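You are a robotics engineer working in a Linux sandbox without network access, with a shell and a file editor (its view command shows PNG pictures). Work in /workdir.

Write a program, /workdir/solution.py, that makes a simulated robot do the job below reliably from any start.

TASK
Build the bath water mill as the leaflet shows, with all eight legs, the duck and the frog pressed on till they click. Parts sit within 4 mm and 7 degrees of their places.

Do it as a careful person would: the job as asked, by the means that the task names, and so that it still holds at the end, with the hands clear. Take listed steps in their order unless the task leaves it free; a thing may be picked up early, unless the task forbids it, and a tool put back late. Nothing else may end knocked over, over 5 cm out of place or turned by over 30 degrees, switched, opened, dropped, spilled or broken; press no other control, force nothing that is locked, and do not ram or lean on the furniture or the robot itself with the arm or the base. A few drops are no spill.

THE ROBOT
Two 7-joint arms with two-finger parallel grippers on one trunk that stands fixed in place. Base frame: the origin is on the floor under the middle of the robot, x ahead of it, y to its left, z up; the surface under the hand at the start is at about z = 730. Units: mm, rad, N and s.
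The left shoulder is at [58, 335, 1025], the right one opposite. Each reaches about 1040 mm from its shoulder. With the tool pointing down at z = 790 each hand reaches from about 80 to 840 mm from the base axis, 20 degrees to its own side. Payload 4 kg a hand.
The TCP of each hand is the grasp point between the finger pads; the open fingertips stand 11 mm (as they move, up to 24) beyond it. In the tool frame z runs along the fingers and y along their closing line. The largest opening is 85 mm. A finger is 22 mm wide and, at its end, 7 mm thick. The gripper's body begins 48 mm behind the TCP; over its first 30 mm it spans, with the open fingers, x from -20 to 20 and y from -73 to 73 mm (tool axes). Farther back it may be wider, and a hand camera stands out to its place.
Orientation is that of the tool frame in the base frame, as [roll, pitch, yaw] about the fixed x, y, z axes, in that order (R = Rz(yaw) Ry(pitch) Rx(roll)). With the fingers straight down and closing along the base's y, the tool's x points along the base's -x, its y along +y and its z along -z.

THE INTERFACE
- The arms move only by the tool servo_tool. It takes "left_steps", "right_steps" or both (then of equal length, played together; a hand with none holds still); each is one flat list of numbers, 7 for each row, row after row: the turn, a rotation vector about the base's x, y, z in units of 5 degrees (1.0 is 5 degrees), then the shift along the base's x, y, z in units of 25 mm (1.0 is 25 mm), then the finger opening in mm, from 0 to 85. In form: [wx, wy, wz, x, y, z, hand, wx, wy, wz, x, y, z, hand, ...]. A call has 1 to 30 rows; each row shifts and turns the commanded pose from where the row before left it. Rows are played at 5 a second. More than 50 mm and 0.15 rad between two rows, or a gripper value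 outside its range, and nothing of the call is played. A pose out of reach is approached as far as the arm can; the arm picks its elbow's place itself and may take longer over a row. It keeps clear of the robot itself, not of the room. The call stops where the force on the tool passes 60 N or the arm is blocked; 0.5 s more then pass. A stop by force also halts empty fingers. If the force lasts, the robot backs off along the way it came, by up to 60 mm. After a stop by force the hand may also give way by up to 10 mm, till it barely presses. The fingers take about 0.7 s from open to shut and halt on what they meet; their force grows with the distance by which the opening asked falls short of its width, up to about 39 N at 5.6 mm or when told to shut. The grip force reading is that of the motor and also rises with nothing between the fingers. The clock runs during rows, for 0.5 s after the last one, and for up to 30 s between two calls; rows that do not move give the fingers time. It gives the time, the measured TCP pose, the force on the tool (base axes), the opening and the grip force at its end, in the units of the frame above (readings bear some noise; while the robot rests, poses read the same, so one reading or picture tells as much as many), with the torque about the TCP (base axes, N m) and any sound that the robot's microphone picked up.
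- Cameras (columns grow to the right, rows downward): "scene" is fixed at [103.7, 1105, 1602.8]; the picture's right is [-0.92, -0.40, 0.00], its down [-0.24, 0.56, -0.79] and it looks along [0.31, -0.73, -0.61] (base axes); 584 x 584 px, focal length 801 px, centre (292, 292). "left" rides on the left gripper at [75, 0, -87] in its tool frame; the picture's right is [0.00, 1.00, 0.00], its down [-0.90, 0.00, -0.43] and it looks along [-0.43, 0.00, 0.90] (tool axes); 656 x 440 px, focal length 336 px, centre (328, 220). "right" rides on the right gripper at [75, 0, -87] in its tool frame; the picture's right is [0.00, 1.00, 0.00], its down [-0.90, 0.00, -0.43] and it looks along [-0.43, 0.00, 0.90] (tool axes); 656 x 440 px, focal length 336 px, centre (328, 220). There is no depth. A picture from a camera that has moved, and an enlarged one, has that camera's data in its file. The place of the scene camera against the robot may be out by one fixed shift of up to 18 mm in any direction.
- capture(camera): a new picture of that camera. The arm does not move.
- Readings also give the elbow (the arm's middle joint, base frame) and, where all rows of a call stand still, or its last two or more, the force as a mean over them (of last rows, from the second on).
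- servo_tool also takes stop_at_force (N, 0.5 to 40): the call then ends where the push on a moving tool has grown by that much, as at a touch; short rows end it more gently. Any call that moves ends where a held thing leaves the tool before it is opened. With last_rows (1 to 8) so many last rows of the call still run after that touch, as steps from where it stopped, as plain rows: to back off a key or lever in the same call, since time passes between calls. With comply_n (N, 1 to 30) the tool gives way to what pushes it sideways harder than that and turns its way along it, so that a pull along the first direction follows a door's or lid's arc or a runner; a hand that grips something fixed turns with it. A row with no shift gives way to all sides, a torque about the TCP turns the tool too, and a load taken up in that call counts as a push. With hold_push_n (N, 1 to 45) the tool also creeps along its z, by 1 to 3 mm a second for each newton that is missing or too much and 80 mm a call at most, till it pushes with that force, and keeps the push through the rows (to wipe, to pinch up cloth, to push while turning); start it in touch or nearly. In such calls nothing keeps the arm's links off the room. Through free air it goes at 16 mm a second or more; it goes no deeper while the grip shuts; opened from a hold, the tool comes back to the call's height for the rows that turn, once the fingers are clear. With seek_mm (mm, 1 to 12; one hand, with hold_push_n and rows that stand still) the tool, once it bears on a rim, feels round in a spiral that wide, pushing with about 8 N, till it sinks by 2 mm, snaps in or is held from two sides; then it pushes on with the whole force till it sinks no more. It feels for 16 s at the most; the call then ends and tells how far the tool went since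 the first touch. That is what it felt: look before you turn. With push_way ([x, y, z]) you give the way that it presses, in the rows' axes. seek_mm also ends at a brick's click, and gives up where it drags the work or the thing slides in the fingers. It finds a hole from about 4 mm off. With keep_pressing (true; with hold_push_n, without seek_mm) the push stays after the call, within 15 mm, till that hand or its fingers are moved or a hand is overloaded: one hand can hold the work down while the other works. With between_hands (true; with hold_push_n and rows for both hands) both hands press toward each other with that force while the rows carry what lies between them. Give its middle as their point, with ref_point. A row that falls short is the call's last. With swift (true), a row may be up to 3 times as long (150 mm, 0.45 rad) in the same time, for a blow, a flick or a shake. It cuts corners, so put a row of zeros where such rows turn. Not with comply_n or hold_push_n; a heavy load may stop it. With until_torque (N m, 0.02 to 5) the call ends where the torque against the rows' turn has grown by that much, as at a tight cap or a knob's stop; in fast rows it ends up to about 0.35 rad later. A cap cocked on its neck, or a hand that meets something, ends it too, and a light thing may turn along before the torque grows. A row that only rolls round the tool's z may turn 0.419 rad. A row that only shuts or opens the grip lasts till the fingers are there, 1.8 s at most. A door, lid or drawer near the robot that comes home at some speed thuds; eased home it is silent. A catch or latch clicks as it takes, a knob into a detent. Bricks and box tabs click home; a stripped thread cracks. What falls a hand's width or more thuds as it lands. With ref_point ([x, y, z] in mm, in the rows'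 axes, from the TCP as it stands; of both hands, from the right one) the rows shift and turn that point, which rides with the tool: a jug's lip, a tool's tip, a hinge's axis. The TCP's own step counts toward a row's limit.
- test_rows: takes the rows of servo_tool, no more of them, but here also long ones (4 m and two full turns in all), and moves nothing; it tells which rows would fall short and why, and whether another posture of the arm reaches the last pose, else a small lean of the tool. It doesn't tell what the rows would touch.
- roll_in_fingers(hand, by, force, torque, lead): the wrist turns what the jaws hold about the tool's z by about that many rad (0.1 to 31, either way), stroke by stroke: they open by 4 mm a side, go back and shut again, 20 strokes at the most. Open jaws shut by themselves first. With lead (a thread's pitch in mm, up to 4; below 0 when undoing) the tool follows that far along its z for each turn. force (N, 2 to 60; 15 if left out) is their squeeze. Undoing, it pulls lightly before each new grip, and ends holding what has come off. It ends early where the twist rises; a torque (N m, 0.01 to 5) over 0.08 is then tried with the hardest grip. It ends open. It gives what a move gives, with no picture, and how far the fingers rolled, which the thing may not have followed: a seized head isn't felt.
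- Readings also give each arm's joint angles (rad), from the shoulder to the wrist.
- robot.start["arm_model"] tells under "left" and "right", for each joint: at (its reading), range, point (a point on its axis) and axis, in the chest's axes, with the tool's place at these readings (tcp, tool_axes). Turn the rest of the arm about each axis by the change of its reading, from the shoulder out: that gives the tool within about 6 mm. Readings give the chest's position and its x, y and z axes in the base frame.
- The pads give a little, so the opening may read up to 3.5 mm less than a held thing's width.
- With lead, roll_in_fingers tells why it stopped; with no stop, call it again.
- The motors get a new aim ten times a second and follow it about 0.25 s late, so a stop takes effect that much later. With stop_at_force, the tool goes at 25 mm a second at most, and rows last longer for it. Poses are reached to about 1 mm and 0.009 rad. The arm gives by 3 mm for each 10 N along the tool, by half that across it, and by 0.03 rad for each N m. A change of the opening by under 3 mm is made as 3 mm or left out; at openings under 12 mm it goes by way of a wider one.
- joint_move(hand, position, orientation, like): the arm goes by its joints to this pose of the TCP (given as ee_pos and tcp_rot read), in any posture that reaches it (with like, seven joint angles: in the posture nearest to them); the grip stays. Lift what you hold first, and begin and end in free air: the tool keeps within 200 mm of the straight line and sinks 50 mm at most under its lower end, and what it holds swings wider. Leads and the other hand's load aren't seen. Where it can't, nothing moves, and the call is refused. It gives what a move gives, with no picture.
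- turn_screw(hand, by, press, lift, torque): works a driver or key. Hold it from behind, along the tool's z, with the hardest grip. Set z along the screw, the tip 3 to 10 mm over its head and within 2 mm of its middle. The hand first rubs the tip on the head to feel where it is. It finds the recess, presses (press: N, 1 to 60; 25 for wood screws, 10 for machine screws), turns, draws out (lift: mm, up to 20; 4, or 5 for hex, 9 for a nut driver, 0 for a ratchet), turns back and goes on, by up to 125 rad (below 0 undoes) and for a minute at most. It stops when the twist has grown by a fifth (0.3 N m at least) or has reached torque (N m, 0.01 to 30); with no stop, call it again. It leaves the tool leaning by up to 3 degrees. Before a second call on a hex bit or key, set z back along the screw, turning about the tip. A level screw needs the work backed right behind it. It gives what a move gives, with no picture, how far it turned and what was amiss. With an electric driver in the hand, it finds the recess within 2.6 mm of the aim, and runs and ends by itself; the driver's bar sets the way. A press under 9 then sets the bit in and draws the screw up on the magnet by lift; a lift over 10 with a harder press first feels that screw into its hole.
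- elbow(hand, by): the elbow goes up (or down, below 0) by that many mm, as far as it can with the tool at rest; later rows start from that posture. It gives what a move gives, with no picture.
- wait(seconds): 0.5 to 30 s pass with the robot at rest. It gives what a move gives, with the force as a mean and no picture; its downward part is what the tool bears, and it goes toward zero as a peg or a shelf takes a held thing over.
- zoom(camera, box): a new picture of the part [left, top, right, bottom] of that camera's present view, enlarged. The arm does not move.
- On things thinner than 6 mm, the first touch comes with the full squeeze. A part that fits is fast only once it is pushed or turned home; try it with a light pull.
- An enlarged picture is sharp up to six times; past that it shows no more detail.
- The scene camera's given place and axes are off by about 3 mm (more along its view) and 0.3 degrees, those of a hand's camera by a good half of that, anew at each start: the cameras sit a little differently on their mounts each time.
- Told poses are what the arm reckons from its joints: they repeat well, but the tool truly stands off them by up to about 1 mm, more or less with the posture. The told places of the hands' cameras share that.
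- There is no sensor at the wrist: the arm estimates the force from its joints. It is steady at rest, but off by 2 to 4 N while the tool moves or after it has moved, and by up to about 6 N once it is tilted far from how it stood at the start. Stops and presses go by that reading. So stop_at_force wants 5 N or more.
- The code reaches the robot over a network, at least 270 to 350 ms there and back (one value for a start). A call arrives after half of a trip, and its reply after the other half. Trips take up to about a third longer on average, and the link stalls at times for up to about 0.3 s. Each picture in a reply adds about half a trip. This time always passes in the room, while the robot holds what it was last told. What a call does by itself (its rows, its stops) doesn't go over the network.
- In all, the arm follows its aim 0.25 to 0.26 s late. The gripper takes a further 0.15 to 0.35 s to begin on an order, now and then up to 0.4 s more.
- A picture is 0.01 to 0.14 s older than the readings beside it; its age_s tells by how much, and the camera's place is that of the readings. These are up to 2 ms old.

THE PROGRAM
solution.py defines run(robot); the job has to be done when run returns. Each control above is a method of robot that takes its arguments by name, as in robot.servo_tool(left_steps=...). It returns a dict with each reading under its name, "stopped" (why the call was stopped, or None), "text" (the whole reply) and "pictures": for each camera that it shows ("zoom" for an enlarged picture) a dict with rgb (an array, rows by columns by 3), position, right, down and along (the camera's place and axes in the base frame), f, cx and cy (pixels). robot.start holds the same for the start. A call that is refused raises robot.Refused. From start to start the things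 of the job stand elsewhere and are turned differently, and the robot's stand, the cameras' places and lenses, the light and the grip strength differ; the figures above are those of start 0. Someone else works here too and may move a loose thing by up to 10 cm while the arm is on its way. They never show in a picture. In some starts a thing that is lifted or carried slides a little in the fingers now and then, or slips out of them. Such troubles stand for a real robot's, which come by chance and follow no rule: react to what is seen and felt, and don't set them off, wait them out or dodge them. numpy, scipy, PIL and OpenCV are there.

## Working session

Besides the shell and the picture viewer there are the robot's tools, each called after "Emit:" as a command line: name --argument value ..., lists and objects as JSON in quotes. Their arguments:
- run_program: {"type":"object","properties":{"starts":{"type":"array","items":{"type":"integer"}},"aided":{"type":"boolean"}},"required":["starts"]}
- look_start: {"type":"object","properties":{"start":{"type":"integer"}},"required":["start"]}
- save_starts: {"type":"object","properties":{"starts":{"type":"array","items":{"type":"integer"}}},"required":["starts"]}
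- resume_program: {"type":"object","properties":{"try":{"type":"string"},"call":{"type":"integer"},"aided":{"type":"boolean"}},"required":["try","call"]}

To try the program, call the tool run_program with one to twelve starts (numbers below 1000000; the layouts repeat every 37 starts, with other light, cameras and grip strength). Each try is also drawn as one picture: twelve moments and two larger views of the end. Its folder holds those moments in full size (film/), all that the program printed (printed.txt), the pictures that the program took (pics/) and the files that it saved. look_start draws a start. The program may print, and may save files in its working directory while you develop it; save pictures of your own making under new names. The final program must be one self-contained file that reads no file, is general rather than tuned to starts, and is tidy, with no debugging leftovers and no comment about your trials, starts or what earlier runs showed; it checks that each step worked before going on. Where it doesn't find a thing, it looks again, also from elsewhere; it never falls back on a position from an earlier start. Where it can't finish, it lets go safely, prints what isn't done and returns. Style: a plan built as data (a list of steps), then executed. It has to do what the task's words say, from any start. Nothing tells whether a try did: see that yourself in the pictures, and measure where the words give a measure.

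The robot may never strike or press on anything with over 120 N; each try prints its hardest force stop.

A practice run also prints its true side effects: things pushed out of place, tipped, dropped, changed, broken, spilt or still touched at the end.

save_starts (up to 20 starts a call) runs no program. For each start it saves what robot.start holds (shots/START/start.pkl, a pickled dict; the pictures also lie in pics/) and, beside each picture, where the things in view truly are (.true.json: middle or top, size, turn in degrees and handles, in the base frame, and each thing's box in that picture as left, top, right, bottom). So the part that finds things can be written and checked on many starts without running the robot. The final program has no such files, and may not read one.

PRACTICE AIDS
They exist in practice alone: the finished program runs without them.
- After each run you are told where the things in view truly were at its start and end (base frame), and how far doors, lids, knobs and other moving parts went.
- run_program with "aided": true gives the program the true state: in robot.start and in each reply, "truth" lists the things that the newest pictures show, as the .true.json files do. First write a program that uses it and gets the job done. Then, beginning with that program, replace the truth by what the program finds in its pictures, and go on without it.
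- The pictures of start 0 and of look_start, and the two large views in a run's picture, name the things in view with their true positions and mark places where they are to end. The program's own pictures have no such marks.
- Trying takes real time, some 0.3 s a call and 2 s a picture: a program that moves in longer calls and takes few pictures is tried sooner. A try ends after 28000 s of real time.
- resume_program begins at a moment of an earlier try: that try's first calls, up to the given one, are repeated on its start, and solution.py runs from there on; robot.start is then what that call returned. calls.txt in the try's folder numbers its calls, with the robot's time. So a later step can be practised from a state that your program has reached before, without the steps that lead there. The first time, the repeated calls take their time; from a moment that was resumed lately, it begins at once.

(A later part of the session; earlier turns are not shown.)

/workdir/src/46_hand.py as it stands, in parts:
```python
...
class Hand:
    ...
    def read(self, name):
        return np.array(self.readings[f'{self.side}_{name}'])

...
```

```bash
cd /workdir; grep -n -A40 "DROP green leg 0.6" runs/038_start43/log.txt | cut -c1-220 | head -90
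```

```text
242:[1757 c838] DROP green leg 0.6 [525.8 187.4 867.3] local [-189.9  -68.9  138. ]
243-[1758 c839]    ! left servo_tool None heard: thud [531.5 203.4 881.9] [-0.9 -0.5 -1.1]
244-Step 5: the green leg was dropped.
245-[1864 c881] STOCK lea:[986, 104, 861] bas:[577, -8, 745] leg:[533, 274, 737] whe:[544, -310, 743] dec:[654, -309, 764] ora:[600, 33, 812] pin:[593, -52, 812] bea:[561, -7, 814] bea:[633, -13, 814] hop:[352, -279, 746
246-[1964 c916] STOCK lea:[986, 104, 861] bas:[577, -8, 745] leg:[533, 274, 737] whe:[544, -310, 743] dec:[654, -310, 765] ora:[601, 33, 812] pin:[594, -52, 812] bea:[561, -6, 813] bea:[633, -13, 814] hop:[352, -279, 747
247-[2004 c923]    inspect-refine green leg 0.95/244 mv=[0.5 0.8 0.2] turn=1 z=[-0.77, -0.63, 0.01] true[mill leg] d=[-0.2  1.  -0.6] tilt=90 yaw=129.0
248-[2004 c923] MOVE green leg: left green leg at [501.8 124.  740.4] z0.0 cost 3.5 w21 gap 4.5 tilt 45 lean 45 rest None
249-[2020 c932]    watch 0.81/772 mv=[ 1.   1.4 -0. ] rot=[ 0. -0.  0.] [-0.1 -0.2 -0.4 -0.7 -0.3 -0.7]
250-[2029 c936]    confirm 0.94/100 mv=[-0.1 -0.6 -0.2] rot=[-0.5  0.6 -0.1] true[mill leg] d=[-0.4  0.4 -0.8] tilt=90 yaw=129.0
251-[2039 c942]    shut 20.8 F [-0.1 -0.5  2. ]
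252-[2042 c945]    measure 0.58/109 mv=[-0.1  1.  -0.3] rot=[ 0.1 -0.2  0.7] true[mill leg] d=[-0.7  0.9 -0.7] tilt=89 yaw=131.0
253-[2056 c949]    watch 0.76/500 mv=[-0.   0.4 -0.1] rot=[-0.  0.  0.] [-0.3  0.3 -0.1  0.  -0.4  0.1]
254-[2056 c949]    measure 0.63/174 mv=[0.8 0.2 0.4] rot=[-0.5 -0.3  0. ] true[mill leg] d=[0.1 0.9 0.1] tilt=1 yaw=-27.0
255-[2060 c952]    watch 0.77/496 mv=[-0.1  0.3 -0.1] rot=[0. 0. 0.] [-0.5  0.3 -0.2  0.1 -0.3  0.1]
256-[2060 c952]    measure 0.60/173 mv=[0.9 0.2 0.3] rot=[-0.1 -0.5  0. ] true[mill leg] d=[ 0.2  0.6 -0.4] tilt=1 yaw=-27.0
257-[2062 c955]    watch 0.76/484 mv=[-0.1  0.3 -0.1] rot=[ 0. -0.  0.] [-0.3  0.2 -0.3  0.  -0.4  0.1]
258-[2062 c955]    measure 0.60/175 mv=[1.1 0.4 0.4] rot=[-0.  -0.6  0. ] true[mill leg] d=[-0.2  0.7  0. ] tilt=2 yaw=-27.0
259-[2070 c957]    ! left servo_tool None heard: snap [555.5  79.5 880.2] [-2.3  1.6 22.2]
260-[2070 c957]    press 22 {} clicked=True at [555.5  79.5 880.2] F [-2.3  1.6 22.2]
261-[2072 c959]    let go at [555.2  79.8 880.5] F [ 0.2 -0.9  5.3] part [-94.3 -14.8  90. ]
262-[2082 c967]    watch 0.77/541 mv=[-0.3  1.1 -0.1] rot=[ 0. -0. -0.] [-0.1  0.  -0.2  0.3 -1.2  0.1]
263-[2082 c967]    check 0.92/199 mv=[ 0.5  0.2 -0.2] rot=[ 1.7 -0.7  0.7] true[mill leg] d=[ 0.9  1.9 -1.4] tilt=0 yaw=-27.0
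264-[2082 c967]    check 0.52/219 mv=[-0.9  0.8 -1.1] rot=[-0.1 -0.3  0.2] true[le wheel] d=[ 0.1  1.  -1. ] tilt=11 yaw=85.0
265-[2082 c967]    check 0.49/140 mv=[-0.4 -0.2 -0.5] rot=[ 0.2 -0.   0.5] true[le wheel] d=[-0.6  1.3 -0.1] tilt=56 yaw=85.0
266-[2082 c967] DONE green leg local [-96.2 -15.2  89.3] err [1.4 1.8] todo 6 cpu 183 real 1268
267-[2102 c976]    inspect-refine frog 0.53/166 mv=[ 1.5  0.5 -0. ] turn=31 z=[0.0, 0.01, 1.0] 
268-[2102 c976]    inspect-refine green leg -0.12/92 mv=[ 4.  -5.2 -1.7] turn=10 z=[-0.01, 0.02, 1.0] 
269-Step 5: the green leg is not where it was.
270-[2200 c1014] STOCK lea:[986, 104, 861] bas:[577, -8, 745] leg:[533, 274, 737] whe:[544, -310, 743] dec:[654, -309, 764] ora:[601, 33, 812] pin:[594, -52, 812] bea:[561, -6, 813] bea:[633, -13, 813] hop:[352, -279, 74
271-[2301 c1049] STOCK lea:[986, 104, 861] bas:[577, -8, 745] leg:[533, 274, 737] whe:[544, -310, 743] dec:[655, -309, 764] ora:[601, 33, 812] pin:[593, -52, 812] bea:[561, -7, 813] bea:[633, -13, 813] hop:[352, -279, 74
272-[2398 c1084] STOCK lea:[986, 104, 861] bas:[577, -8, 745] leg:[533, 274, 737] whe:[544, -310, 743] dec:[654, -310, 765] ora:[601, 33, 812] pin:[594, -52, 812] bea:[561, -7, 813] bea:[633, -13, 813] hop:[351, -279, 74
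273-[2428 c1090]    inspect-refine frog 0.50/126 mv=[ 1.4  0.5 -0.3] turn=33 z=[0.03, 0.02, 1.0] 
274-[2428 c1090]    inspect-refine green leg -0.13/35 mv=[  5.3  -0.7 -17.4] turn=9 z=[0.04, -0.01, 1.0] 
275-Step 5: the green leg is not where it was.
276-[2527 c1129] STOCK lea:[986, 104, 861] bas:[577, -8, 745] leg:[533, 274, 737] whe:[544, -310, 743] dec:[654, -309, 764] ora:[601, 33, 812] pin:[594, -52, 812] bea:[561, -7, 813] bea:[633, -13, 813] hop:[352, -279, 74
277-[2626 c1164] STOCK lea:[986, 104, 861] bas:[577, -8, 745] leg:[533, 274, 737] whe:[544, -310, 743] dec:[655, -309, 764] ora:[600, 32, 812] pin:[593, -52, 812] bea:[561, -7, 813] bea:[633, -13, 813] hop:[352, -279, 74
278-[2722 c1199] STOCK lea:[986, 104, 861] bas:[577, -8, 745] leg:[533, 274, 737] whe:[544, -310, 743] dec:[654, -310, 765] ora:[601, 33, 812] pin:[594, -52, 812] bea:[562, -7, 813] bea:[633, -13, 813] hop:[352, -279, 74
279-[2756 c1205]    inspect-refine frog 0.15/136 mv=[ 1.6  1.4 -1.2] turn=13 z=[-0.03, 0.04, -1.0] 
280-[2756 c1205]    inspect-refine green leg -0.01/36 mv=[13.7 -4.2 -5.5] turn=12 z=[-0.16, -0.15, 0.98] 
281-Step 5: the green leg is not where it was.
282-[2854 c1244] STOCK lea:[986, 104, 861] bas:[577, -8, 745] leg:[533, 274, 737] whe:[544, -310, 743] dec:[654, -309, 764] ora:[601, 33, 812] pin:[594, -52, 812] bea:[561, -7, 813] bea:[633, -13, 813] hop:[351, -279, 74
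```

View /workdir/runs/038_start40/film.png

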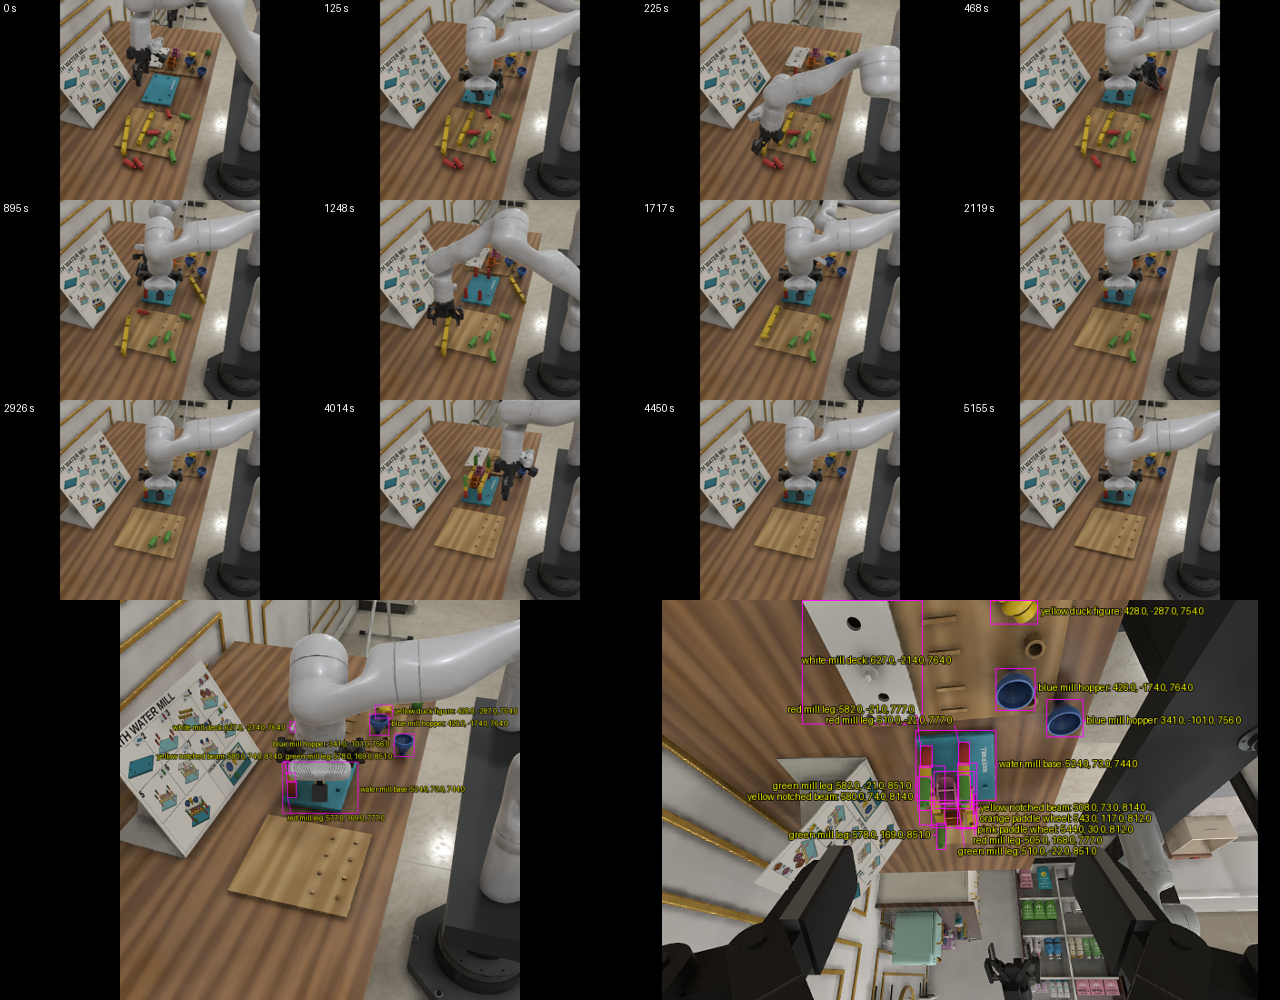

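```bash
cd /workdir; cat dev/footer.py; tail -5 runs/038_start40/printed.txt
```

```text
# ================= DEV ONLY
import contextlib,sys,time,pickle,traceback,os
np.set_printoptions(suppress=True,precision=1,linewidth=200)
_S={'n':0,'pic':0,'t':0,'truth':[],'rec':[],'call':0}
def _log(*a): print(f"[{_S['t']:.0f} c{_S['call']}]",*a,flush=True)
_call=Hand.call
def _c(self,control,**k):
    _S['call']+=1
    try: r=getattr(self.robot,control)
    except Exception: raise
    class W:
        Refused=self.robot.Refused
    rob=self.robot; box={}
    def f(**kk):
        try: box['r']=r(**kk)
        except rob.Refused as e: _log('REFUSED',self.side,control,str(e)[:80],self.read('joint angles').round(2).tolist(),np.round(kk.get('like',[]),2).tolist(),self.tool[:3,3],np.round(kk.get('position',[]))); _S['call']-=1; raise
        return box['r']
    w=W(); setattr(w,control,f); self.robot=w
    try: return _call(self,control,**k)
    finally:
        self.robot=rob; r=box.get('r')
        if r:
            _S['t']=r.get('time',_S['t'])
            if r.get('truth'):
                _S['truth']=r['truth']
                for t in r['truth']:
                    for nm in('frog','duck','base'):
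                        if nm in t['name']: _S[nm]=(_S['call'],t)
            for p in r['pictures'].values(): _S['pic']+=1; p['idx']=_S['call']
            extra=[l for l in r['text'].split('\n') if not l.startswith(('left_','right_','chest','time'))]
            if control not in('capture','zoom') and (r['stopped'] or 'seek_mm' in k or any('heard' in l or 'reach' in l or 'short' in l for l in extra)):
                _log('   !',self.side,control,str(r['stopped'])[:70],' / '.join(l for l in extra if not l.startswith(('stopped','left joints','right joints')))[:120],self.tool[:3,3],self.read('ft_force'))
Hand.call=_c
_vo=Hand.view_of
def _v(self,p):
    v=_vo(self,p); v.idx=p.get('idx'); v.gain=self.gain; v.hs=[(round(float(2*abs(s[0].corners[:,1]).min())),t) for s,t in p['hands']]; return v
Hand.view_of=_v
_fit=fit
def _true(shape,where):
    c=point(where,shape.middle); T=[t for t in _S['truth'] if np.linalg.norm(t['centre']-c)<25]
    if not T: return ''
    t=min(T,key=lambda t:np.linalg.norm(t['centre']-c)); return f"true[{t['name'][-8:]}] d={c-t['centre']} tilt={t.get('tilt')} yaw={t.get('yaw')}"
def _save(tag,shape,start,f,views,others):
    ims=[]
    for v,d in zip(views,list(f.drifts)+[np.zeros(3)]*3):
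        im=np.clip(v.rgb,0,255).astype('u1').copy()
        for u in v.pixels(outline(shape,shifted(f.pose,d),v,v.covers(others))[0]): cv2.circle(im,(int(u[0]*16),int(u[1]*16)),14,(255,0,255),-1,cv2.LINE_AA,4)
        ims.append(im)
    if ims: cv2.imwrite(f"f{_S['call']:04d}_{tag}{len(_S['rec'])%10}.jpg",np.hstack(ims)[...,::-1],[1,85])
    _S['rec'].append(dict(call=_S['call'],tag=tag,kind=next((k.name for k in CONTENTS if k.shape is shape),None),start=start,pose=f.pose,views=[(v.idx,v.camera,v.gain,v.hs) for v in views],others=[(t.kind.name,t.pose) for t in others],table=_S.get('table')))
def fit(shape,start,views,others=(),*a,**k):
    f=_fit(shape,start,views,others,*a,**k); who=sys._getframe(1).f_code.co_name
    if who=='watch' and len(views)==1: return f
    _S['sh']=f.share
    if who in('measure','measureSLID','watch','check','confirm'):
        _log(f'   {who} {f.share:.2f}/{f.count} mv={point(f.pose,shape.middle)-point(start,shape.middle)} rot={np.degrees(log_rot(f.pose[:3,:3]@start[:3,:3].T))}',np.array(f.drifts).ravel() if who=='watch' else _true(shape,f.pose))
        _save(who,shape,start,f,views,others)
    return f
_fih=fit_in_hand
def fit_in_hand(thing,tool,grip,views,others,rg):
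    f,slid=_fih(thing,tool,grip,views,others,rg); who='measure'+'SLID'*bool(slid); start=tool@grip; shape=thing.shape
    _log(f'   {who} {f.share:.2f}/{f.count} mv={point(f.pose,shape.middle)-point(start,shape.middle)} rot={np.degrees(log_rot(f.pose[:3,:3]@start[:3,:3].T))}',_true(shape,f.pose))
    _save(who,shape,start,f,views,others); return f,slid
_refine=refine
def refine(kind,where,views,others,*a,**k):
    f=_refine(kind,where,views,others,*a,**k); who=sys._getframe(1).f_code.co_name
    if who=='inspect' or (who=='confirm' and f.share>_S['sh']+.1):
        _log(f'   {who}-refine {kind.name} {f.share:.2f}/{f.count} mv={point(f.pose,kind.shape.middle)-point(where,kind.shape.middle)} turn={apart(where@kind.twins,f.pose)[1].min():.0f} z={f.pose[:3,2].round(2).tolist()}',_true(kind.shape,f.pose))
        _save(who+kind.name[:3],kind.shape,where,f._replace(drifts=[]),views,others)
    return f
def _wrap(cls,name,say):
    f=getattr(cls,name)
    def g(self,*a,**k):
        r=f(self,*a,**k); m=say(self,r,*a,**k)
        if m: _log(m)
        return r
    setattr(cls,name,g)
_pu=Job.pick_up
def _p(s,m):
    _log(f"MOVE {s.to_do()[0].kind.name}: {m.hand.side} {m.thing.kind.name} at {m.thing.middle} z{m.thing.pose[2,2]:.1f} cost {m.cost:.1f} w{m.width} gap {m.gap} tilt {angle((m.thing.pose@m.grasp)[:3,2],-EZ):.0f} lean {angle(m.grasp[:3,2],-EZ):.0f} rest {None if m.rest is None else (m.rest[:3,3].round().tolist(),float(round(m.rest[2,2],1)))}")
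    _S['table']=s.table.corners; return _pu(s,m)
Job.pick_up=_p
_wrap(Hand,'fingers',lambda s,r,o:o==0 and f"   shut {s.read('grip_width')} F {s.read('ft_force')}")
_wrap(Hand,'press',lambda s,r,n,**k:f"   press {n} {k} clicked={s.held.clicked} at {s.tool[:3,3]} F {s.read('ft_force')}")
def _chk(s,r,h,t,st):
    p=[x for x in _S['rec'] if x['call']==_S['call'] and x['tag']=='check'][0]['pose']
    return f"{'DONE' if t.step else 'DOUBT'} {t.kind.name} local {(inverse(s.base.pose)@p)[:3,3]} err {np.array(apart(nearest_twin(t.kind,s.seat(st),p),p))} todo {len(s.to_do())} cpu {time.process_time():.0f} real {time.time()-_S['t0']:.0f}"
_wrap(Job,'check',_chk)
_wrap(Job,'tidy_mill',lambda s,m,st: (st not in s.to_do()) and f'BOOKED {st.kind.name}')
_pf=Job.push_free
def _q(s,k):
    _log('MOVE push',k.thing.kind.name); _pf(s,k); _log('   pushed',k.thing.middle)
Job.push_free=_q
_wrap(Bench,'routes',lambda s,r,h,rl,g: len(r)!=1 and f'   via {len(r)}')
_wrap(Bench,'unwind',lambda s,r,h,rl: f'   UNWIND {h.side} {h.posture.round(2).tolist()} {h.tool[:3,3]}')
_wrap(Bench,'take_stock',lambda s,r,v:'STOCK '+' '.join(f"{t.kind.name[:3]}:{'NONE' if t.pose is None else t.middle.round().astype(int).tolist()}" for t in s.things))
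_lg=Job.let_go
def _l(self,hand):
    _log('   let go at',hand.tool[:3,3],'F',hand.read('ft_force'),'part',hand.held and (inverse(self.base.pose)@hand.held.pose)[:3,3]); return _lg(self,hand)
Job.let_go=_l
_wd=Job.withdraw
def _w(s):
    if not s.to_do() and _S['truth']:
        t=next(t for t in s.things if t.kind is FROG); h=s.hands[int(t.middle[1]<0)]; views=[]
        with contextlib.suppress(Mishap):
            tools=viewpoints(t.middle,(170,210,260),(15,35,55)); sights=(tools@MOUNT)[:,:3,3]-t.middle
            rays=t.middle+unit(sights)[:,None]*np.arange(25,200,6)[:,None]
            cost=20*(s.relief(t).height(rays)>rays[...,2]).any(1)+np.linalg.norm(sights,axis=1)/40
            for k in range(3):
                j=s.face(h,tools,cost); views.append(h.view(t.middle,35)); cost=cost+np.interp(angle(sights,sights[j]),(0,34,35),(12,3,0))
            f=_fit(t.shape,t.pose,views,s.known(t),(3,3,30,3,3,3)); _save('frog',t.shape,t.pose,f,views,s.known(t))
            tb=_S['base'][1]['yaw']; hd=lambda T:np.degrees(np.arctan2(T[1,0],T[0,0]))
            _log('TRUTH',f"frog {f.share:.2f} yaw {(hd(f.pose)+90-tb+180)%360-180:.1f} base {(hd(s.base.pose)-tb+180)%360-180:.1f}")
    _wd(s)
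Job.withdraw=_w
def _state(s):
    return dict(things=[(t.pose,t.step and PLAN.index(t.step),t.clicked) for t in s.things],table=s.table.corners,
      hands=[dict(mount=h.mount,gain=h.gain,post=h.post,post_bones=h.post_bones,bias=h.bias,opening=h.opening,lens=dict(f=h.lens['f'],cx=h.lens['cx'],cy=h.lens['cy'],rgb=np.zeros((440,656,0)))) for h in s.hands],
      start={k:v for k,v in s.hands[0].readings.items() if k in('arm_model','chest position','chest axes')})
_adv=Job.advance
def _a(s,st):
    _S.setdefault('states',{})[_S['call']]=_state(s); return _adv(s,st)
Job.advance=_a
if 'RESUME' in globals():
    import base64
    _ST=pickle.loads(base64.b64decode(RESUME)); _S['call']=_ST['call']; _init=Job.__init__; _sv=Job.survey
    def _i(s,robot,plan):
        class R:
            def __getattr__(_,k): return getattr(robot,k)
        r=R(); r.start={**robot.start,**_ST['start'],'pictures':dict(left=None,right=None)}
        g=globals(); keep=g['camera_mount'],g['wood_gain']; g['camera_mount']=g['wood_gain']=lambda p:None
        _init(s,r,plan); g['camera_mount'],g['wood_gain']=keep
        for h,d in zip(s.hands,_ST['hands']): h.__dict__.update(d)
        for t,(T,k,c) in zip(s.things,_ST['things']): t.pose,t.step,t.clicked=T,None if k is None else PLAN[k],c
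        s.table=solid(WOOD,_ST['table'])
    def _s(s):
        if not s.surveys: s.surveys=1
        else: _sv(s)
    Job.__init__=_i; Job.survey=_s
_run=run
def run(robot):
    _S['t0']=time.time()
    with open('log.txt','w') as f, contextlib.redirect_stdout(f):
        try: _run(robot)
        except Exception: traceback.print_exc(file=f)
        _log('END real',round(time.time()-_S['t0']))
    pickle.dump(_S['rec'],open('rec.pkl','wb')); pickle.dump(_S.get('states'),open('states.pkl','wb'))
    L=open('log.txt').read().split('\n')
    print(sum('DONE' in l for l in L),'done;',' '.join(l for l in L if l.startswith(('Step','Stopped','Trace','The mill')))[:300],*[l.split('TRUTH')[1] for l in L if 'TRUTH' in l],L[-2])
9 done; Step 2: the red leg slipped out. Step 2: the red leg is not where it was. Step 2: the red leg slipped out. Step 3: the beam was dropped. Step 3: the beam slipped out. Step 3: the beam slipped out. Step 3: the beam was dropped. Step 4: the orange wheel was dropped. Step 4: the pink wheel was dropped. [5155 c2094] END real 2876
```

```bash
cd /workdir; cat > tmp/slips.py <<'E'
import re,glob,numpy as np
def stock(l):
    return [(a,None if b=='NONE' else np.array(eval(b))) for a,b in re.findall(r'(\w{3}):(NONE|\[[^\]]*\])',l)]
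for f in sorted(glob.glob('runs/*/log.txt')):
    L=open(f).read().split('\n'); last=None; mv=None; shut=None
    for i,l in enumerate(L):
        if 'MOVE ' in l: mv=l
        if '   shut' in l: shut=l
        m=re.match(r'Step \d: the (.*) (slipped out|was dropped)',l)
        if m:
            k=m.group(1); prev=[x for x in L[max(0,i-4):i] if '!' in x or 'DROP' in x]
            pos=None
            for x in prev:
                q=re.findall(r'\[ *(-?[\d.]+) +(-?[\d.]+) +(-?[\d.]+) *\]',x)
                if q and pos is None: pos=np.array(q[0],float); how=x.split(']')[1].split()[:4]; t=int(x[1:].split()[0])
            nxt=next((x for x in L[i:] if 'STOCK' in x),None)
            if pos is None or nxt is None or mv is None: print(f[5:-8],k,'?'); continue
            src=re.findall(r'at \[ *(-?[\d.]+) +(-?[\d.]+) +(-?[\d.]+) *\]',mv); src=np.array(src[0],float) if src else None
            cands=[p for a,p in stock(nxt) if a==k[:3]]
            none=any(p is None for p in cands)
            ds=sorted([(np.linalg.norm((p-pos)[:2]).round(),p.tolist()) for p in cands if p is not None])
            print(f[5:-8].ljust(13),k.ljust(12),'REAL' if 'slip' in l else 'art ',how[2][:10] if 'slip' in l else '',f'dt {t-int(shut[1:].split()[0])}',pos.round(),'from',None if src is None else (pos-src).round(),re.findall(r'w\d+',mv),re.findall(r'tilt \d+ lean \d+',mv),'NONE' if none else ds[:1])
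E
python3 tmp/slips.py | grep -E "REAL" | sed -E 's/np.float64//g; s/ +/ /g' | cut -c1-190
```

```text
013_start6 green leg REAL servo_tool dt 4 [468. 350. 818.] from [-3. -6. 70.] ['w21'] ['tilt 25 lean 65'] [((4.0), [470, 354, 748])]
013_start6 duck REAL joint_move dt 7 [ 474. -336. 810.] from [96. 84. 63.] ['w44'] ['tilt 32 lean 50'] [((29.0), [483, -308, 755])]
013_start7 green leg REAL servo_tool dt 3 [510. 193. 819.] from [-7. 3. 71.] ['w21'] ['tilt 25 lean 65'] [((8.0), [517, 190, 747])]
013_start7 green leg REAL joint_move dt 8 [514. 227. 802.] from [ 71. -143. 62.] ['w61'] ['tilt 0 lean 90'] [((28.0), [504, 253, 748])]
013_start9 green leg REAL servo_tool dt 6 [520. 523. 836.] from [18. 15. 93.] ['w21'] ['tilt 25 lean 75'] [((17.0), [503, 524, 739])]
015_start15 beam REAL joint_move dt 7 [614. 298. 849.] from [ 4. -22. 93.] ['w18'] ['tilt 2 lean 0'] [((4.0), [616, 302, 756])]
015_start17 hopper REAL joint_move dt 6 [ 414. -143. 891.] from [ 67. 43. 127.] ['w54'] ['tilt 0 lean 0'] [((15.0), [403, -153, 765])]
016_start20 red leg REAL joint_move dt 14 [395. -53. 939.] from [ 31. -492. 192.] ['w21'] ['tilt 25 lean 65'] [((67.0), [462, -59, 778])]
016_start20 pink wheel REAL joint_move dt 8 [ 525. -244. 897.] from [ 4. 42. 123.] ['w36'] ['tilt 0 lean 2'] [((318.0), [630, 56, 767])]
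016_start25 hopper REAL servo_tool dt 3 [ 501. -125. 815.] from [12. 19. 68.] ['w54'] ['tilt 33 lean 30'] [((35.0), [475, -101, 749])]
016_start25 beam REAL servo_tool dt 4 [451. 479. 811.] from [ 1. -0. 63.] ['w18'] ['tilt 0 lean 0'] [((262.0), [660, 322, 756])]
016_start3 frog REAL joint_move dt 8 [ 448. -155. 875.] from [110. 202. 124.] ['w34'] ['tilt 30 lean 30'] [((19.0), [457, -172, 758])]
016_start3 duck REAL joint_move dt 12 [515. 225. 959.] from [ 35. -56. 196.] ['w32'] ['tilt 0 lean 0'] [((164.0), [641, 331, 745])]
019_start14 red leg REAL servo_tool dt 4 [489. 522. 811.] from [-21. 4. 70.] ['w21'] ['tilt 36 lean 55'] [((69.0), [525, 582, 741])]
019_start14 green leg REAL joint_move dt 10 [430. 230. 942.] from [ -83. -163. 194.] ['w21'] ['tilt 45 lean 45'] [((16.0), [431, 214, 739])]
019_start20 red leg REAL servo_tool dt 107 [610. 105. 812.] from [ 224. -243. 44.] ['w21'] ['tilt 15 lean 15'] [((13.0), [597, 104, 741])]
019_start25 beam REAL joint_move dt 13 [579. 127. 870.] from [ -82. -194. 114.] ['w18'] ['tilt 1 lean 0'] [((75.0), [565, 200, 749])]
019_start39 green leg REAL joint_move dt 7 [544. 211. 822.] from [-3. -6. 74.] ['w21'] ['tilt 35 lean 55'] [((12.0), [551, 221, 748])]
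019_start45 red leg REAL joint_move dt 16 [689. 35. 860.] from [ 102. -284. 112.] ['w21'] ['tilt 24 lean 65'] [((58.0), [722, 83, 759])]
022_start37 duck REAL joint_move dt 9 [ 470. -306. 1014.] from [ 23. 10. 267.] ['w40'] ['tilt 45 lean 60'] [((52.0), [434, -342, 747])]
022_start37 duck REAL joint_move dt 15 [483. 289. 974.] from [ 51. 632. 228.] ['w44'] ['tilt 25 lean 60'] [((20.0), [500, 301, 754])]
023_start42 red leg REAL joint_move dt 13 [531. 1. 842.] from [ 172. -213. 95.] ['w21'] ['tilt 25 lean 65'] [((27.0), [505, -7, 777])]
024_start86 red leg REAL servo_tool dt 39 [ 552. -162. 786.] from [ 90. -354. 38.] ['w21'] ['tilt 25 lean 65'] [((36.0), [586, -152, 779])]
027_start113 red leg REAL servo_tool dt 13 [620. 578. 794.] from [ 88. 169. 47.] ['w21'] ['tilt 0 lean 90'] [((98.0), [606, 481, 744])]
027_start113 duck REAL joint_move dt 8 [558. 225. 864.] from [ 20. -47. 102.] ['w32'] ['tilt 15 lean 15'] [((53.0), [591, 183, 754])]
030_start35 duck REAL joint_move dt 9 [536. 277. 815.] from [-4. -0. 51.] ['w32'] ['tilt 0 lean 0'] [((11.0), [526, 277, 768])]
030_start36 beam REAL joint_move dt 5 [633. 372. 819.] from [ 0. 0. 64.] ['w18'] ['tilt 0 lean 0'] [((4.0), [637, 373, 755])]
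031_start36 hopper REAL joint_move dt 5 [470. 349. 822.] from [ 0. -21. 67.] ['w54'] ['tilt 34 lean 30'] [((40.0), [467, 309, 754])]
033_start101 red leg REAL servo_tool dt 5 [631. 455. 834.] from [-7. 8. 94.] ['w21'] ['tilt 34 lean 55'] [((22.0), [648, 441, 739])]
033_start101 red leg REAL joint_move dt 15 [563. -13. 864.] from [ 165. -452. 125.] ['w21'] ['tilt 24 lean 65'] NONE
033_start102 green leg REAL joint_move dt 11 [541. 344. 800.] from [198. -31. 60.] ['w61'] ['tilt 15 lean 90'] NONE
033_start66 beam REAL servo_tool dt 1 [698. 199. 772.] from [ 39. -93. 23.] ['w10'] ['tilt 36 lean 55'] [((101.0), [663, 294, 747])]
033_start66 beam REAL joint_move dt 9 [658. 214. 895.] from [ -3. -80. 146.] ['w10'] ['tilt 39 lean 55'] [((156.0), [631, 368, 748])]
033_start68 beam REAL joint_move dt 8 [641. 235. 850.] from [ -33. -136. 94.] ['w18'] ['tilt 1 lean 0'] [((23.0), [645, 212, 747])]
033_start68 beam REAL servo_tool dt 1 [750. 338. 771.] from [ 70. -72. 24.] ['w10'] ['tilt 46 lean 45'] [((104.0), [679, 414, 747])]
033_start68 green leg REAL joint_move dt 7 [600. 528. 840.] from [ 7. -48. 99.] ['w21'] ['tilt 25 lean 65'] [((31.0), [572, 515, 741])]
033_start71 red leg REAL joint_move dt 12 [673. 20. 835.] from [ 188. -278. 68.] ['w21'] ['tilt 14 lean 15'] [((18.0), [672, 38, 776])]
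033_start73 beam REAL servo_tool dt 1 [626. 206. 772.] from [ 11. -100. 24.] ['w10'] ['tilt 46 lean 45'] [((104.0), [617, 310, 748])]
033_start73 beam REAL joint_move dt 8 [569. 284. 832.] from [-48. -25. 84.] ['w10'] ['tilt 48 lean 45'] [((177.0), [573, 461, 749])]
033_start73 beam REAL joint_move dt 10 [544. 518. 899.] from [-29. 58. 151.] ['w10'] ['tilt 45 lean 45'] [((161.0), [681, 434, 755])]
037_start211 beam REAL joint_move dt 7 [723. 210. 824.] from [ -1. -10. 67.] ['w18'] ['tilt 12 lean 12'] [((1.0), [722, 209, 756])]
037_start211 deck REAL servo_tool dt 3 [ 811. -415. 829.] from [-5. 0. 69.] ['w24'] ['tilt 12 lean 24'] [((4.0), [815, -416, 763])]
037_start211 hopper REAL joint_move dt 10 [ 578. -220. 923.] from [ 82. 69. 160.] ['w54'] ['tilt 0 lean 0'] [((28.0), [604, -209, 747])]
037_start211 frog REAL servo_tool dt 63 [648. 18. 994.] from [144. -43. 244.] ['w34'] ['tilt 29 lean 30'] [((207.0), [611, 222, 756])]
037_start220 green leg REAL joint_move dt 11 [546. 262. 886.] from [ 130. -202. 138.] ['w21'] ['tilt 54 lean 35'] [((83.0), [629, 261, 747])]
038_start40 red leg REAL servo_tool dt 5 [470. 566. 811.] from [-7. 8. 72.] ['w21'] ['tilt 35 lean 55'] [((25.0), [491, 552, 739])]
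038_start40 red leg REAL joint_move dt 6 [537. 269. 819.] from [-16. -8. 71.] ['w21'] ['tilt 45 lean 45'] NONE
038_start40 beam REAL servo_tool dt 1 [546. 255. 773.] from [-34. -94. 24.] ['w10'] ['tilt 47 lean 45'] [((101.0), [582, 350, 748])]
038_start40 beam REAL joint_move dt 10 [592. 186. 976.] from [ 9. -162. 227.] ['w10'] ['tilt 45 lean 45'] [((110.0), [629, 290, 740])]
038_start40 green leg REAL joint_move dt 9 [404. 312. 842.] from [ 44. -178. 95.] ['w21'] ['tilt 25 lean 65'] NONE
038_start49 pink wheel REAL servo_tool dt 3 [ 594. -275. 863.] from [-0. 0. 90.] ['w36'] ['tilt 0 lean 0'] [((74.0), [590, -201, 768])]
038_start52 red leg REAL servo_tool dt 2 [467. 328. 819.] from [ 1. -23. 71.] ['w21'] ['tilt 25 lean 65'] [((8.0), [466, 336, 748])]
038_start52 red leg REAL servo_tool dt 3 [466. 316. 820.] from [ 1. -20. 72.] ['w21'] ['tilt 36 lean 55'] [((19.0), [465, 335, 748])]
038_start55 beam REAL servo_tool dt 2 [596. 414. 775.] from [-34. 95. 26.] ['w10'] ['tilt 45 lean 45'] [((105.0), [636, 318, 749])]
038_start55 beam REAL servo_tool dt 2 [601. 412. 774.] from [-35. 93. 25.] ['w10'] ['tilt 47 lean 45'] [((104.0), [640, 316, 749])]
038_start55 beam REAL servo_tool dt 2 [607. 224. 775.] from [-35. -94. 26.] ['w10'] ['tilt 39 lean 45'] [((102.0), [647, 318, 749])]
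038_start55 beam REAL joint_move dt 17 [586. 287. 985.] from [-59. -33. 235.] ['w10'] ['tilt 39 lean 45'] [((39.0), [559, 258, 748])]
038_start55 beam REAL servo_tool dt 2 [633. 255. 777.] from [ 21. -98. 29.] ['w10'] ['tilt 41 lean 45'] [((103.0), [618, 357, 749])]
038_start58 red leg REAL servo_tool dt 15 [507. 59. 941.] from [ 60. -311. 194.] ['w21'] ['tilt 25 lean 65'] [((31.0), [476, 61, 759])]
038_start58 red leg REAL joint_move dt 12 [630. 6. 797.] from [ 325. -563. 58.] ['w21'] ['tilt 0 lean 90'] [((9.0), [639, 4, 744])]
```

```bash
cd /workdir; grep -n -E "^BEAM|^SPAN|BEAM_|def gripper|def tip|def hand_skin" -A0 src/20_shapes.py src/33_kinds.py src/42_relief.py src/30_vision.py | head -20; sed -n 60,177p src/20_shapes.py
```

```text
src/20_shapes.py:77:BASE_TOP, LEG_LENGTH, BEAM_HEIGHT, AXLE_SEAT = 16.5, 49.8, 23.2, 16
--
src/20_shapes.py:79:SPAN, BEAM_GAP, NOTCH, HOPPER_HOLE, CENTRE_LINE = 95, 36, 42.5, 58, 20
src/20_shapes.py:80:CORNERS = [(x, y) for x in (-SPAN, SPAN) for y in (-BEAM_GAP, BEAM_GAP)]
--
src/20_shapes.py:98:                   rod(11, 0, BEAM_HEIGHT, side * SPAN), stud(BEAM_HEIGHT, side * SPAN)]
--
src/20_shapes.py:152:def tip(opening):
--
src/20_shapes.py:164:def gripper(width, gap=0):
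--
src/33_kinds.py:55:BEAM = Kind('beam', beam_shape(), HALF_TURNS, slides(EX, 20, 40, 60, 80) + rolls(12, 0, 90, -90), 0.3, boxy=True)
--
src/42_relief.py:8:def hand_skin(width, gap=0):
        self.middle = (self.corners.min(0) + self.corners.max(0)) / 2
        self.reach = np.linalg.norm(self.corners - self.middle, axis=1).max()

    def beyond(self, points, where=np.eye(4)):
        return np.min([beyond(moved(s, where).planes, points) for s in self.solids], 0)

    def skin(self):
        return np.concatenate([skin(s, 6) for s in self.solids])


def joined(members):
    """One shape from (shape, pose) pairs."""
    return Shape([moved(s, t) for shape, t in members for s in shape.solids],
                 [(c, apply(t, top), apply(t, bottom)) for shape, t in members for c, top, bottom in shape.holes])


BASE_TOP, LEG_LENGTH, BEAM_HEIGHT, AXLE_SEAT = 16.5, 49.8, 23.2, 16
DECK_THICKNESS, PEDESTAL, HOPPER_STEM = 6.8, 24.5, 15
SPAN, BEAM_GAP, NOTCH, HOPPER_HOLE, CENTRE_LINE = 95, 36, 42.5, 58, 20
CORNERS = [(x, y) for x in (-SPAN, SPAN) for y in (-BEAM_GAP, BEAM_GAP)]
FROG_STUD, LETTERING = (-50, -52), grid(np.arange(0, 81, 2), np.arange(-60, -49, 2), [BASE_TOP])


def base_shape():
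    slab = np.concatenate([ball((5.6,) * 3, at) for at in grid((-114.4, 114.4), (-69.4, 69.4), (7.6, 10.8))])
    studs = [stud(BASE_TOP, x, y + CENTRE_LINE) for x, y in CORNERS] + [stud(BASE_TOP, *FROG_STUD)]
    return Shape([(TEAL, c) for c in [slab] + studs])


def leg_shape(colour):
    return Shape([(colour, rod(10.5, 0, LEG_LENGTH)), (colour, stud(LEG_LENGTH))])


def beam_shape():
    solids = [grid((-SPAN, SPAN), (-9, 9), (0, 12)), grid((6 - NOTCH, NOTCH - 6), (-9, 9), (0, 23))]
    for side in (-1, 1):
        solids += [grid((side * (NOTCH + 6), side * SPAN), (-9, 9), (0, 23)),
                   rod(11, 0, BEAM_HEIGHT, side * SPAN), stud(BEAM_HEIGHT, side * SPAN)]
    return Shape([(YELLOW, c) for c in solids])


def wheel_shape(colour):
    solids = [(colour, rod(36, 15.4, 18)), (colour, rod(36, -18, -15.4)), (-colour, rod(35.2, -17, 17)),
              (colour, lathe([(6.5, -25.3), (8, -23.8), (8, 23.8), (6.5, 25.3)], sides=16)),
              (colour, lathe([(3.3, -50), (4, -49.3), (4, 49.3), (3.3, 50)], sides=16))]
    return Shape([(c, corners @ turn(EX, 90)) for c, corners in solids])


def deck_shape():
    holes = [(6, x, y) for x, y in CORNERS] + [(8.75, x, 0) for x in (-HOPPER_HOLE, HOPPER_HOLE)]
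    return Shape([(WHITE, grid((-110, 110), (-49, 49), (0, DECK_THICKNESS))), (WHITE, rod(12, 1, PEDESTAL)),
                  (WHITE, stud(PEDESTAL))],
                 [(WHITE, *(lathe([(r, z)], (x, y, 0)) for z in (DECK_THICKNESS, 0))) for r, x, y in holes])


def hopper_shape():
    return Shape([(BLUE, lathe([(11.5, HOPPER_STEM), (27, 40), (27, 52)], sides=40)),
                  (BLUE, lathe([(6, 0), (7.5, 1.8), (7.5, HOPPER_STEM + 1)], sides=20))])


def frog_shape():
    solids = [(GREEN, lathe([(14.3, 12.35), (17.07, 18.5), (16.07, 27.55), (9.05, 35)])), (GREEN, rod(15.8, 0, 11.8))]
    for y in (-7.03, 7.03):
        white = lathe([(3.6, 0), (3.1, 1.2), (2, 2.2)], sides=16)[:, (2, 0, 1)] + (10.05, y, 35.2)
        solids += [(GREEN, ball((5.36,) * 3, (6.05, y, 35.06))), (WHITE, white)]
    return Shape(solids)


def duck_shape():
    body = lathe([(10.6, 11.65), (15.8, 17.6), (16.25, 24.6), (8.1, 34.1)], stretch=(1.31, 1, 1), sides=16)
    return Shape([(YELLOW, body), (YELLOW, rod(14, 0, 11.2)), (YELLOW, ball((10.23,) * 3, (10.5, 0, 40.2))),
                  (YELLOW, ball((6.05, 5.2, 5.2), (-20.6, 0, 30.3))), (ORANGE, ball((6, 5, 2.8), (21, 0, 38.5)))])


def leg_board_shape():
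    pegs = [rod(4.6, 7, 14, x, y, 12) for x in (-84, -28, 28, 84) for y in (-99, -44)]
    return Shape([(TAN, grid((-123, 123), (-128, 128), (0, 8)))] + [(-TAN, c) for c in pegs])


def wheel_board_shape():
    rests = [rod(13, 7, 26, x, -120, 16) for x in (-92, -2)]
    rests += [grid((x - 3, x + 3), (-15, 45), (7, 16)) for x in (-110, -64, 0, 44)]
    return Shape([(TAN, grid((-134.5, 134.5), (-160, 160), (0, 8)))] + [(-TAN, c) for c in rests])


def leaflet_shape():
    sheet = [(x + d, y, z) for x, z in ((0, 1), (163, 261)) for y in (-196, 196) for d in (0, 3)]
    behind = [(x, side * y, z) for x, y, z in ((4, 195, 1), (167, 195, 261), (400, 380, 0)) for side in (-1, 1)]
    return Shape([(WHITE, np.array(sheet, float)), (-DARK, np.array(behind, float))])


def tip(opening):
    """How far the fingertips stand beyond the TCP."""
    return np.sqrt(57.15 ** 2 - (opening / 2 - 5) ** 2) - 32.1


def pad_corners(y, z):
    arc = np.radians(np.arange(0, 91, 22.5))
    profile = [(6.1 + 4.8 * np.cos(a), 4.8 * np.sin(a) - 4.8) for a in arc] + [(10.9, -37.5)]
    return np.array([(side * x, b, z + c) for side in (-1, 1) for x, c in profile for b in y])


@functools.lru_cache(None)
def gripper(width, gap=0):
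    """The hand in the tool frame as (solid, coarseness), with each finger gap mm off a thing of that width."""
    y, z = width / 2 + gap, tip(width)
    link = [(y + 4, z - 37.5), (y + 31, z - 39), (y + 31, z - 50), (68, -72), (68, -88), (10, -88), (10, -60)]
    finger = [(pad_corners((y, y + 7), z), 1), (grid((-7.5, 7.5), (y + 7, y + 13.5), (z - 39, z - 6.5)), 1),
              (np.array([(x, b, c) for x in (-19.5, 19.5) for b, c in link]), 2)]
    body = [(np.r_[grid((-20, 20), (-20, 20), [-48]), grid((-20, 20), (-42, 42), [-75])], 2),
            (lathe([(22, -78), (37.5, -90), (42, -140)], sides=12), 3), (grid((-54, -30), (-16, 16), (-127, -83)), 3),
            (np.r_[grid((69, 93), (-13, 13), (-111, -85)), grid((45, 80), (-13, 13), [-135])], 3),
            (grid((30, 80), (-45, 45), (-165, -135)), 4), (lathe([(48, -135), (55, -250), (68, -340)], sides=12), 6)]
    fingers = [(corners * (1, side, 1), k) for corners, k in finger for side in (-1, 1)]
    return [(solid(DARK, corners), k) for corners, k in fingers + body]
```

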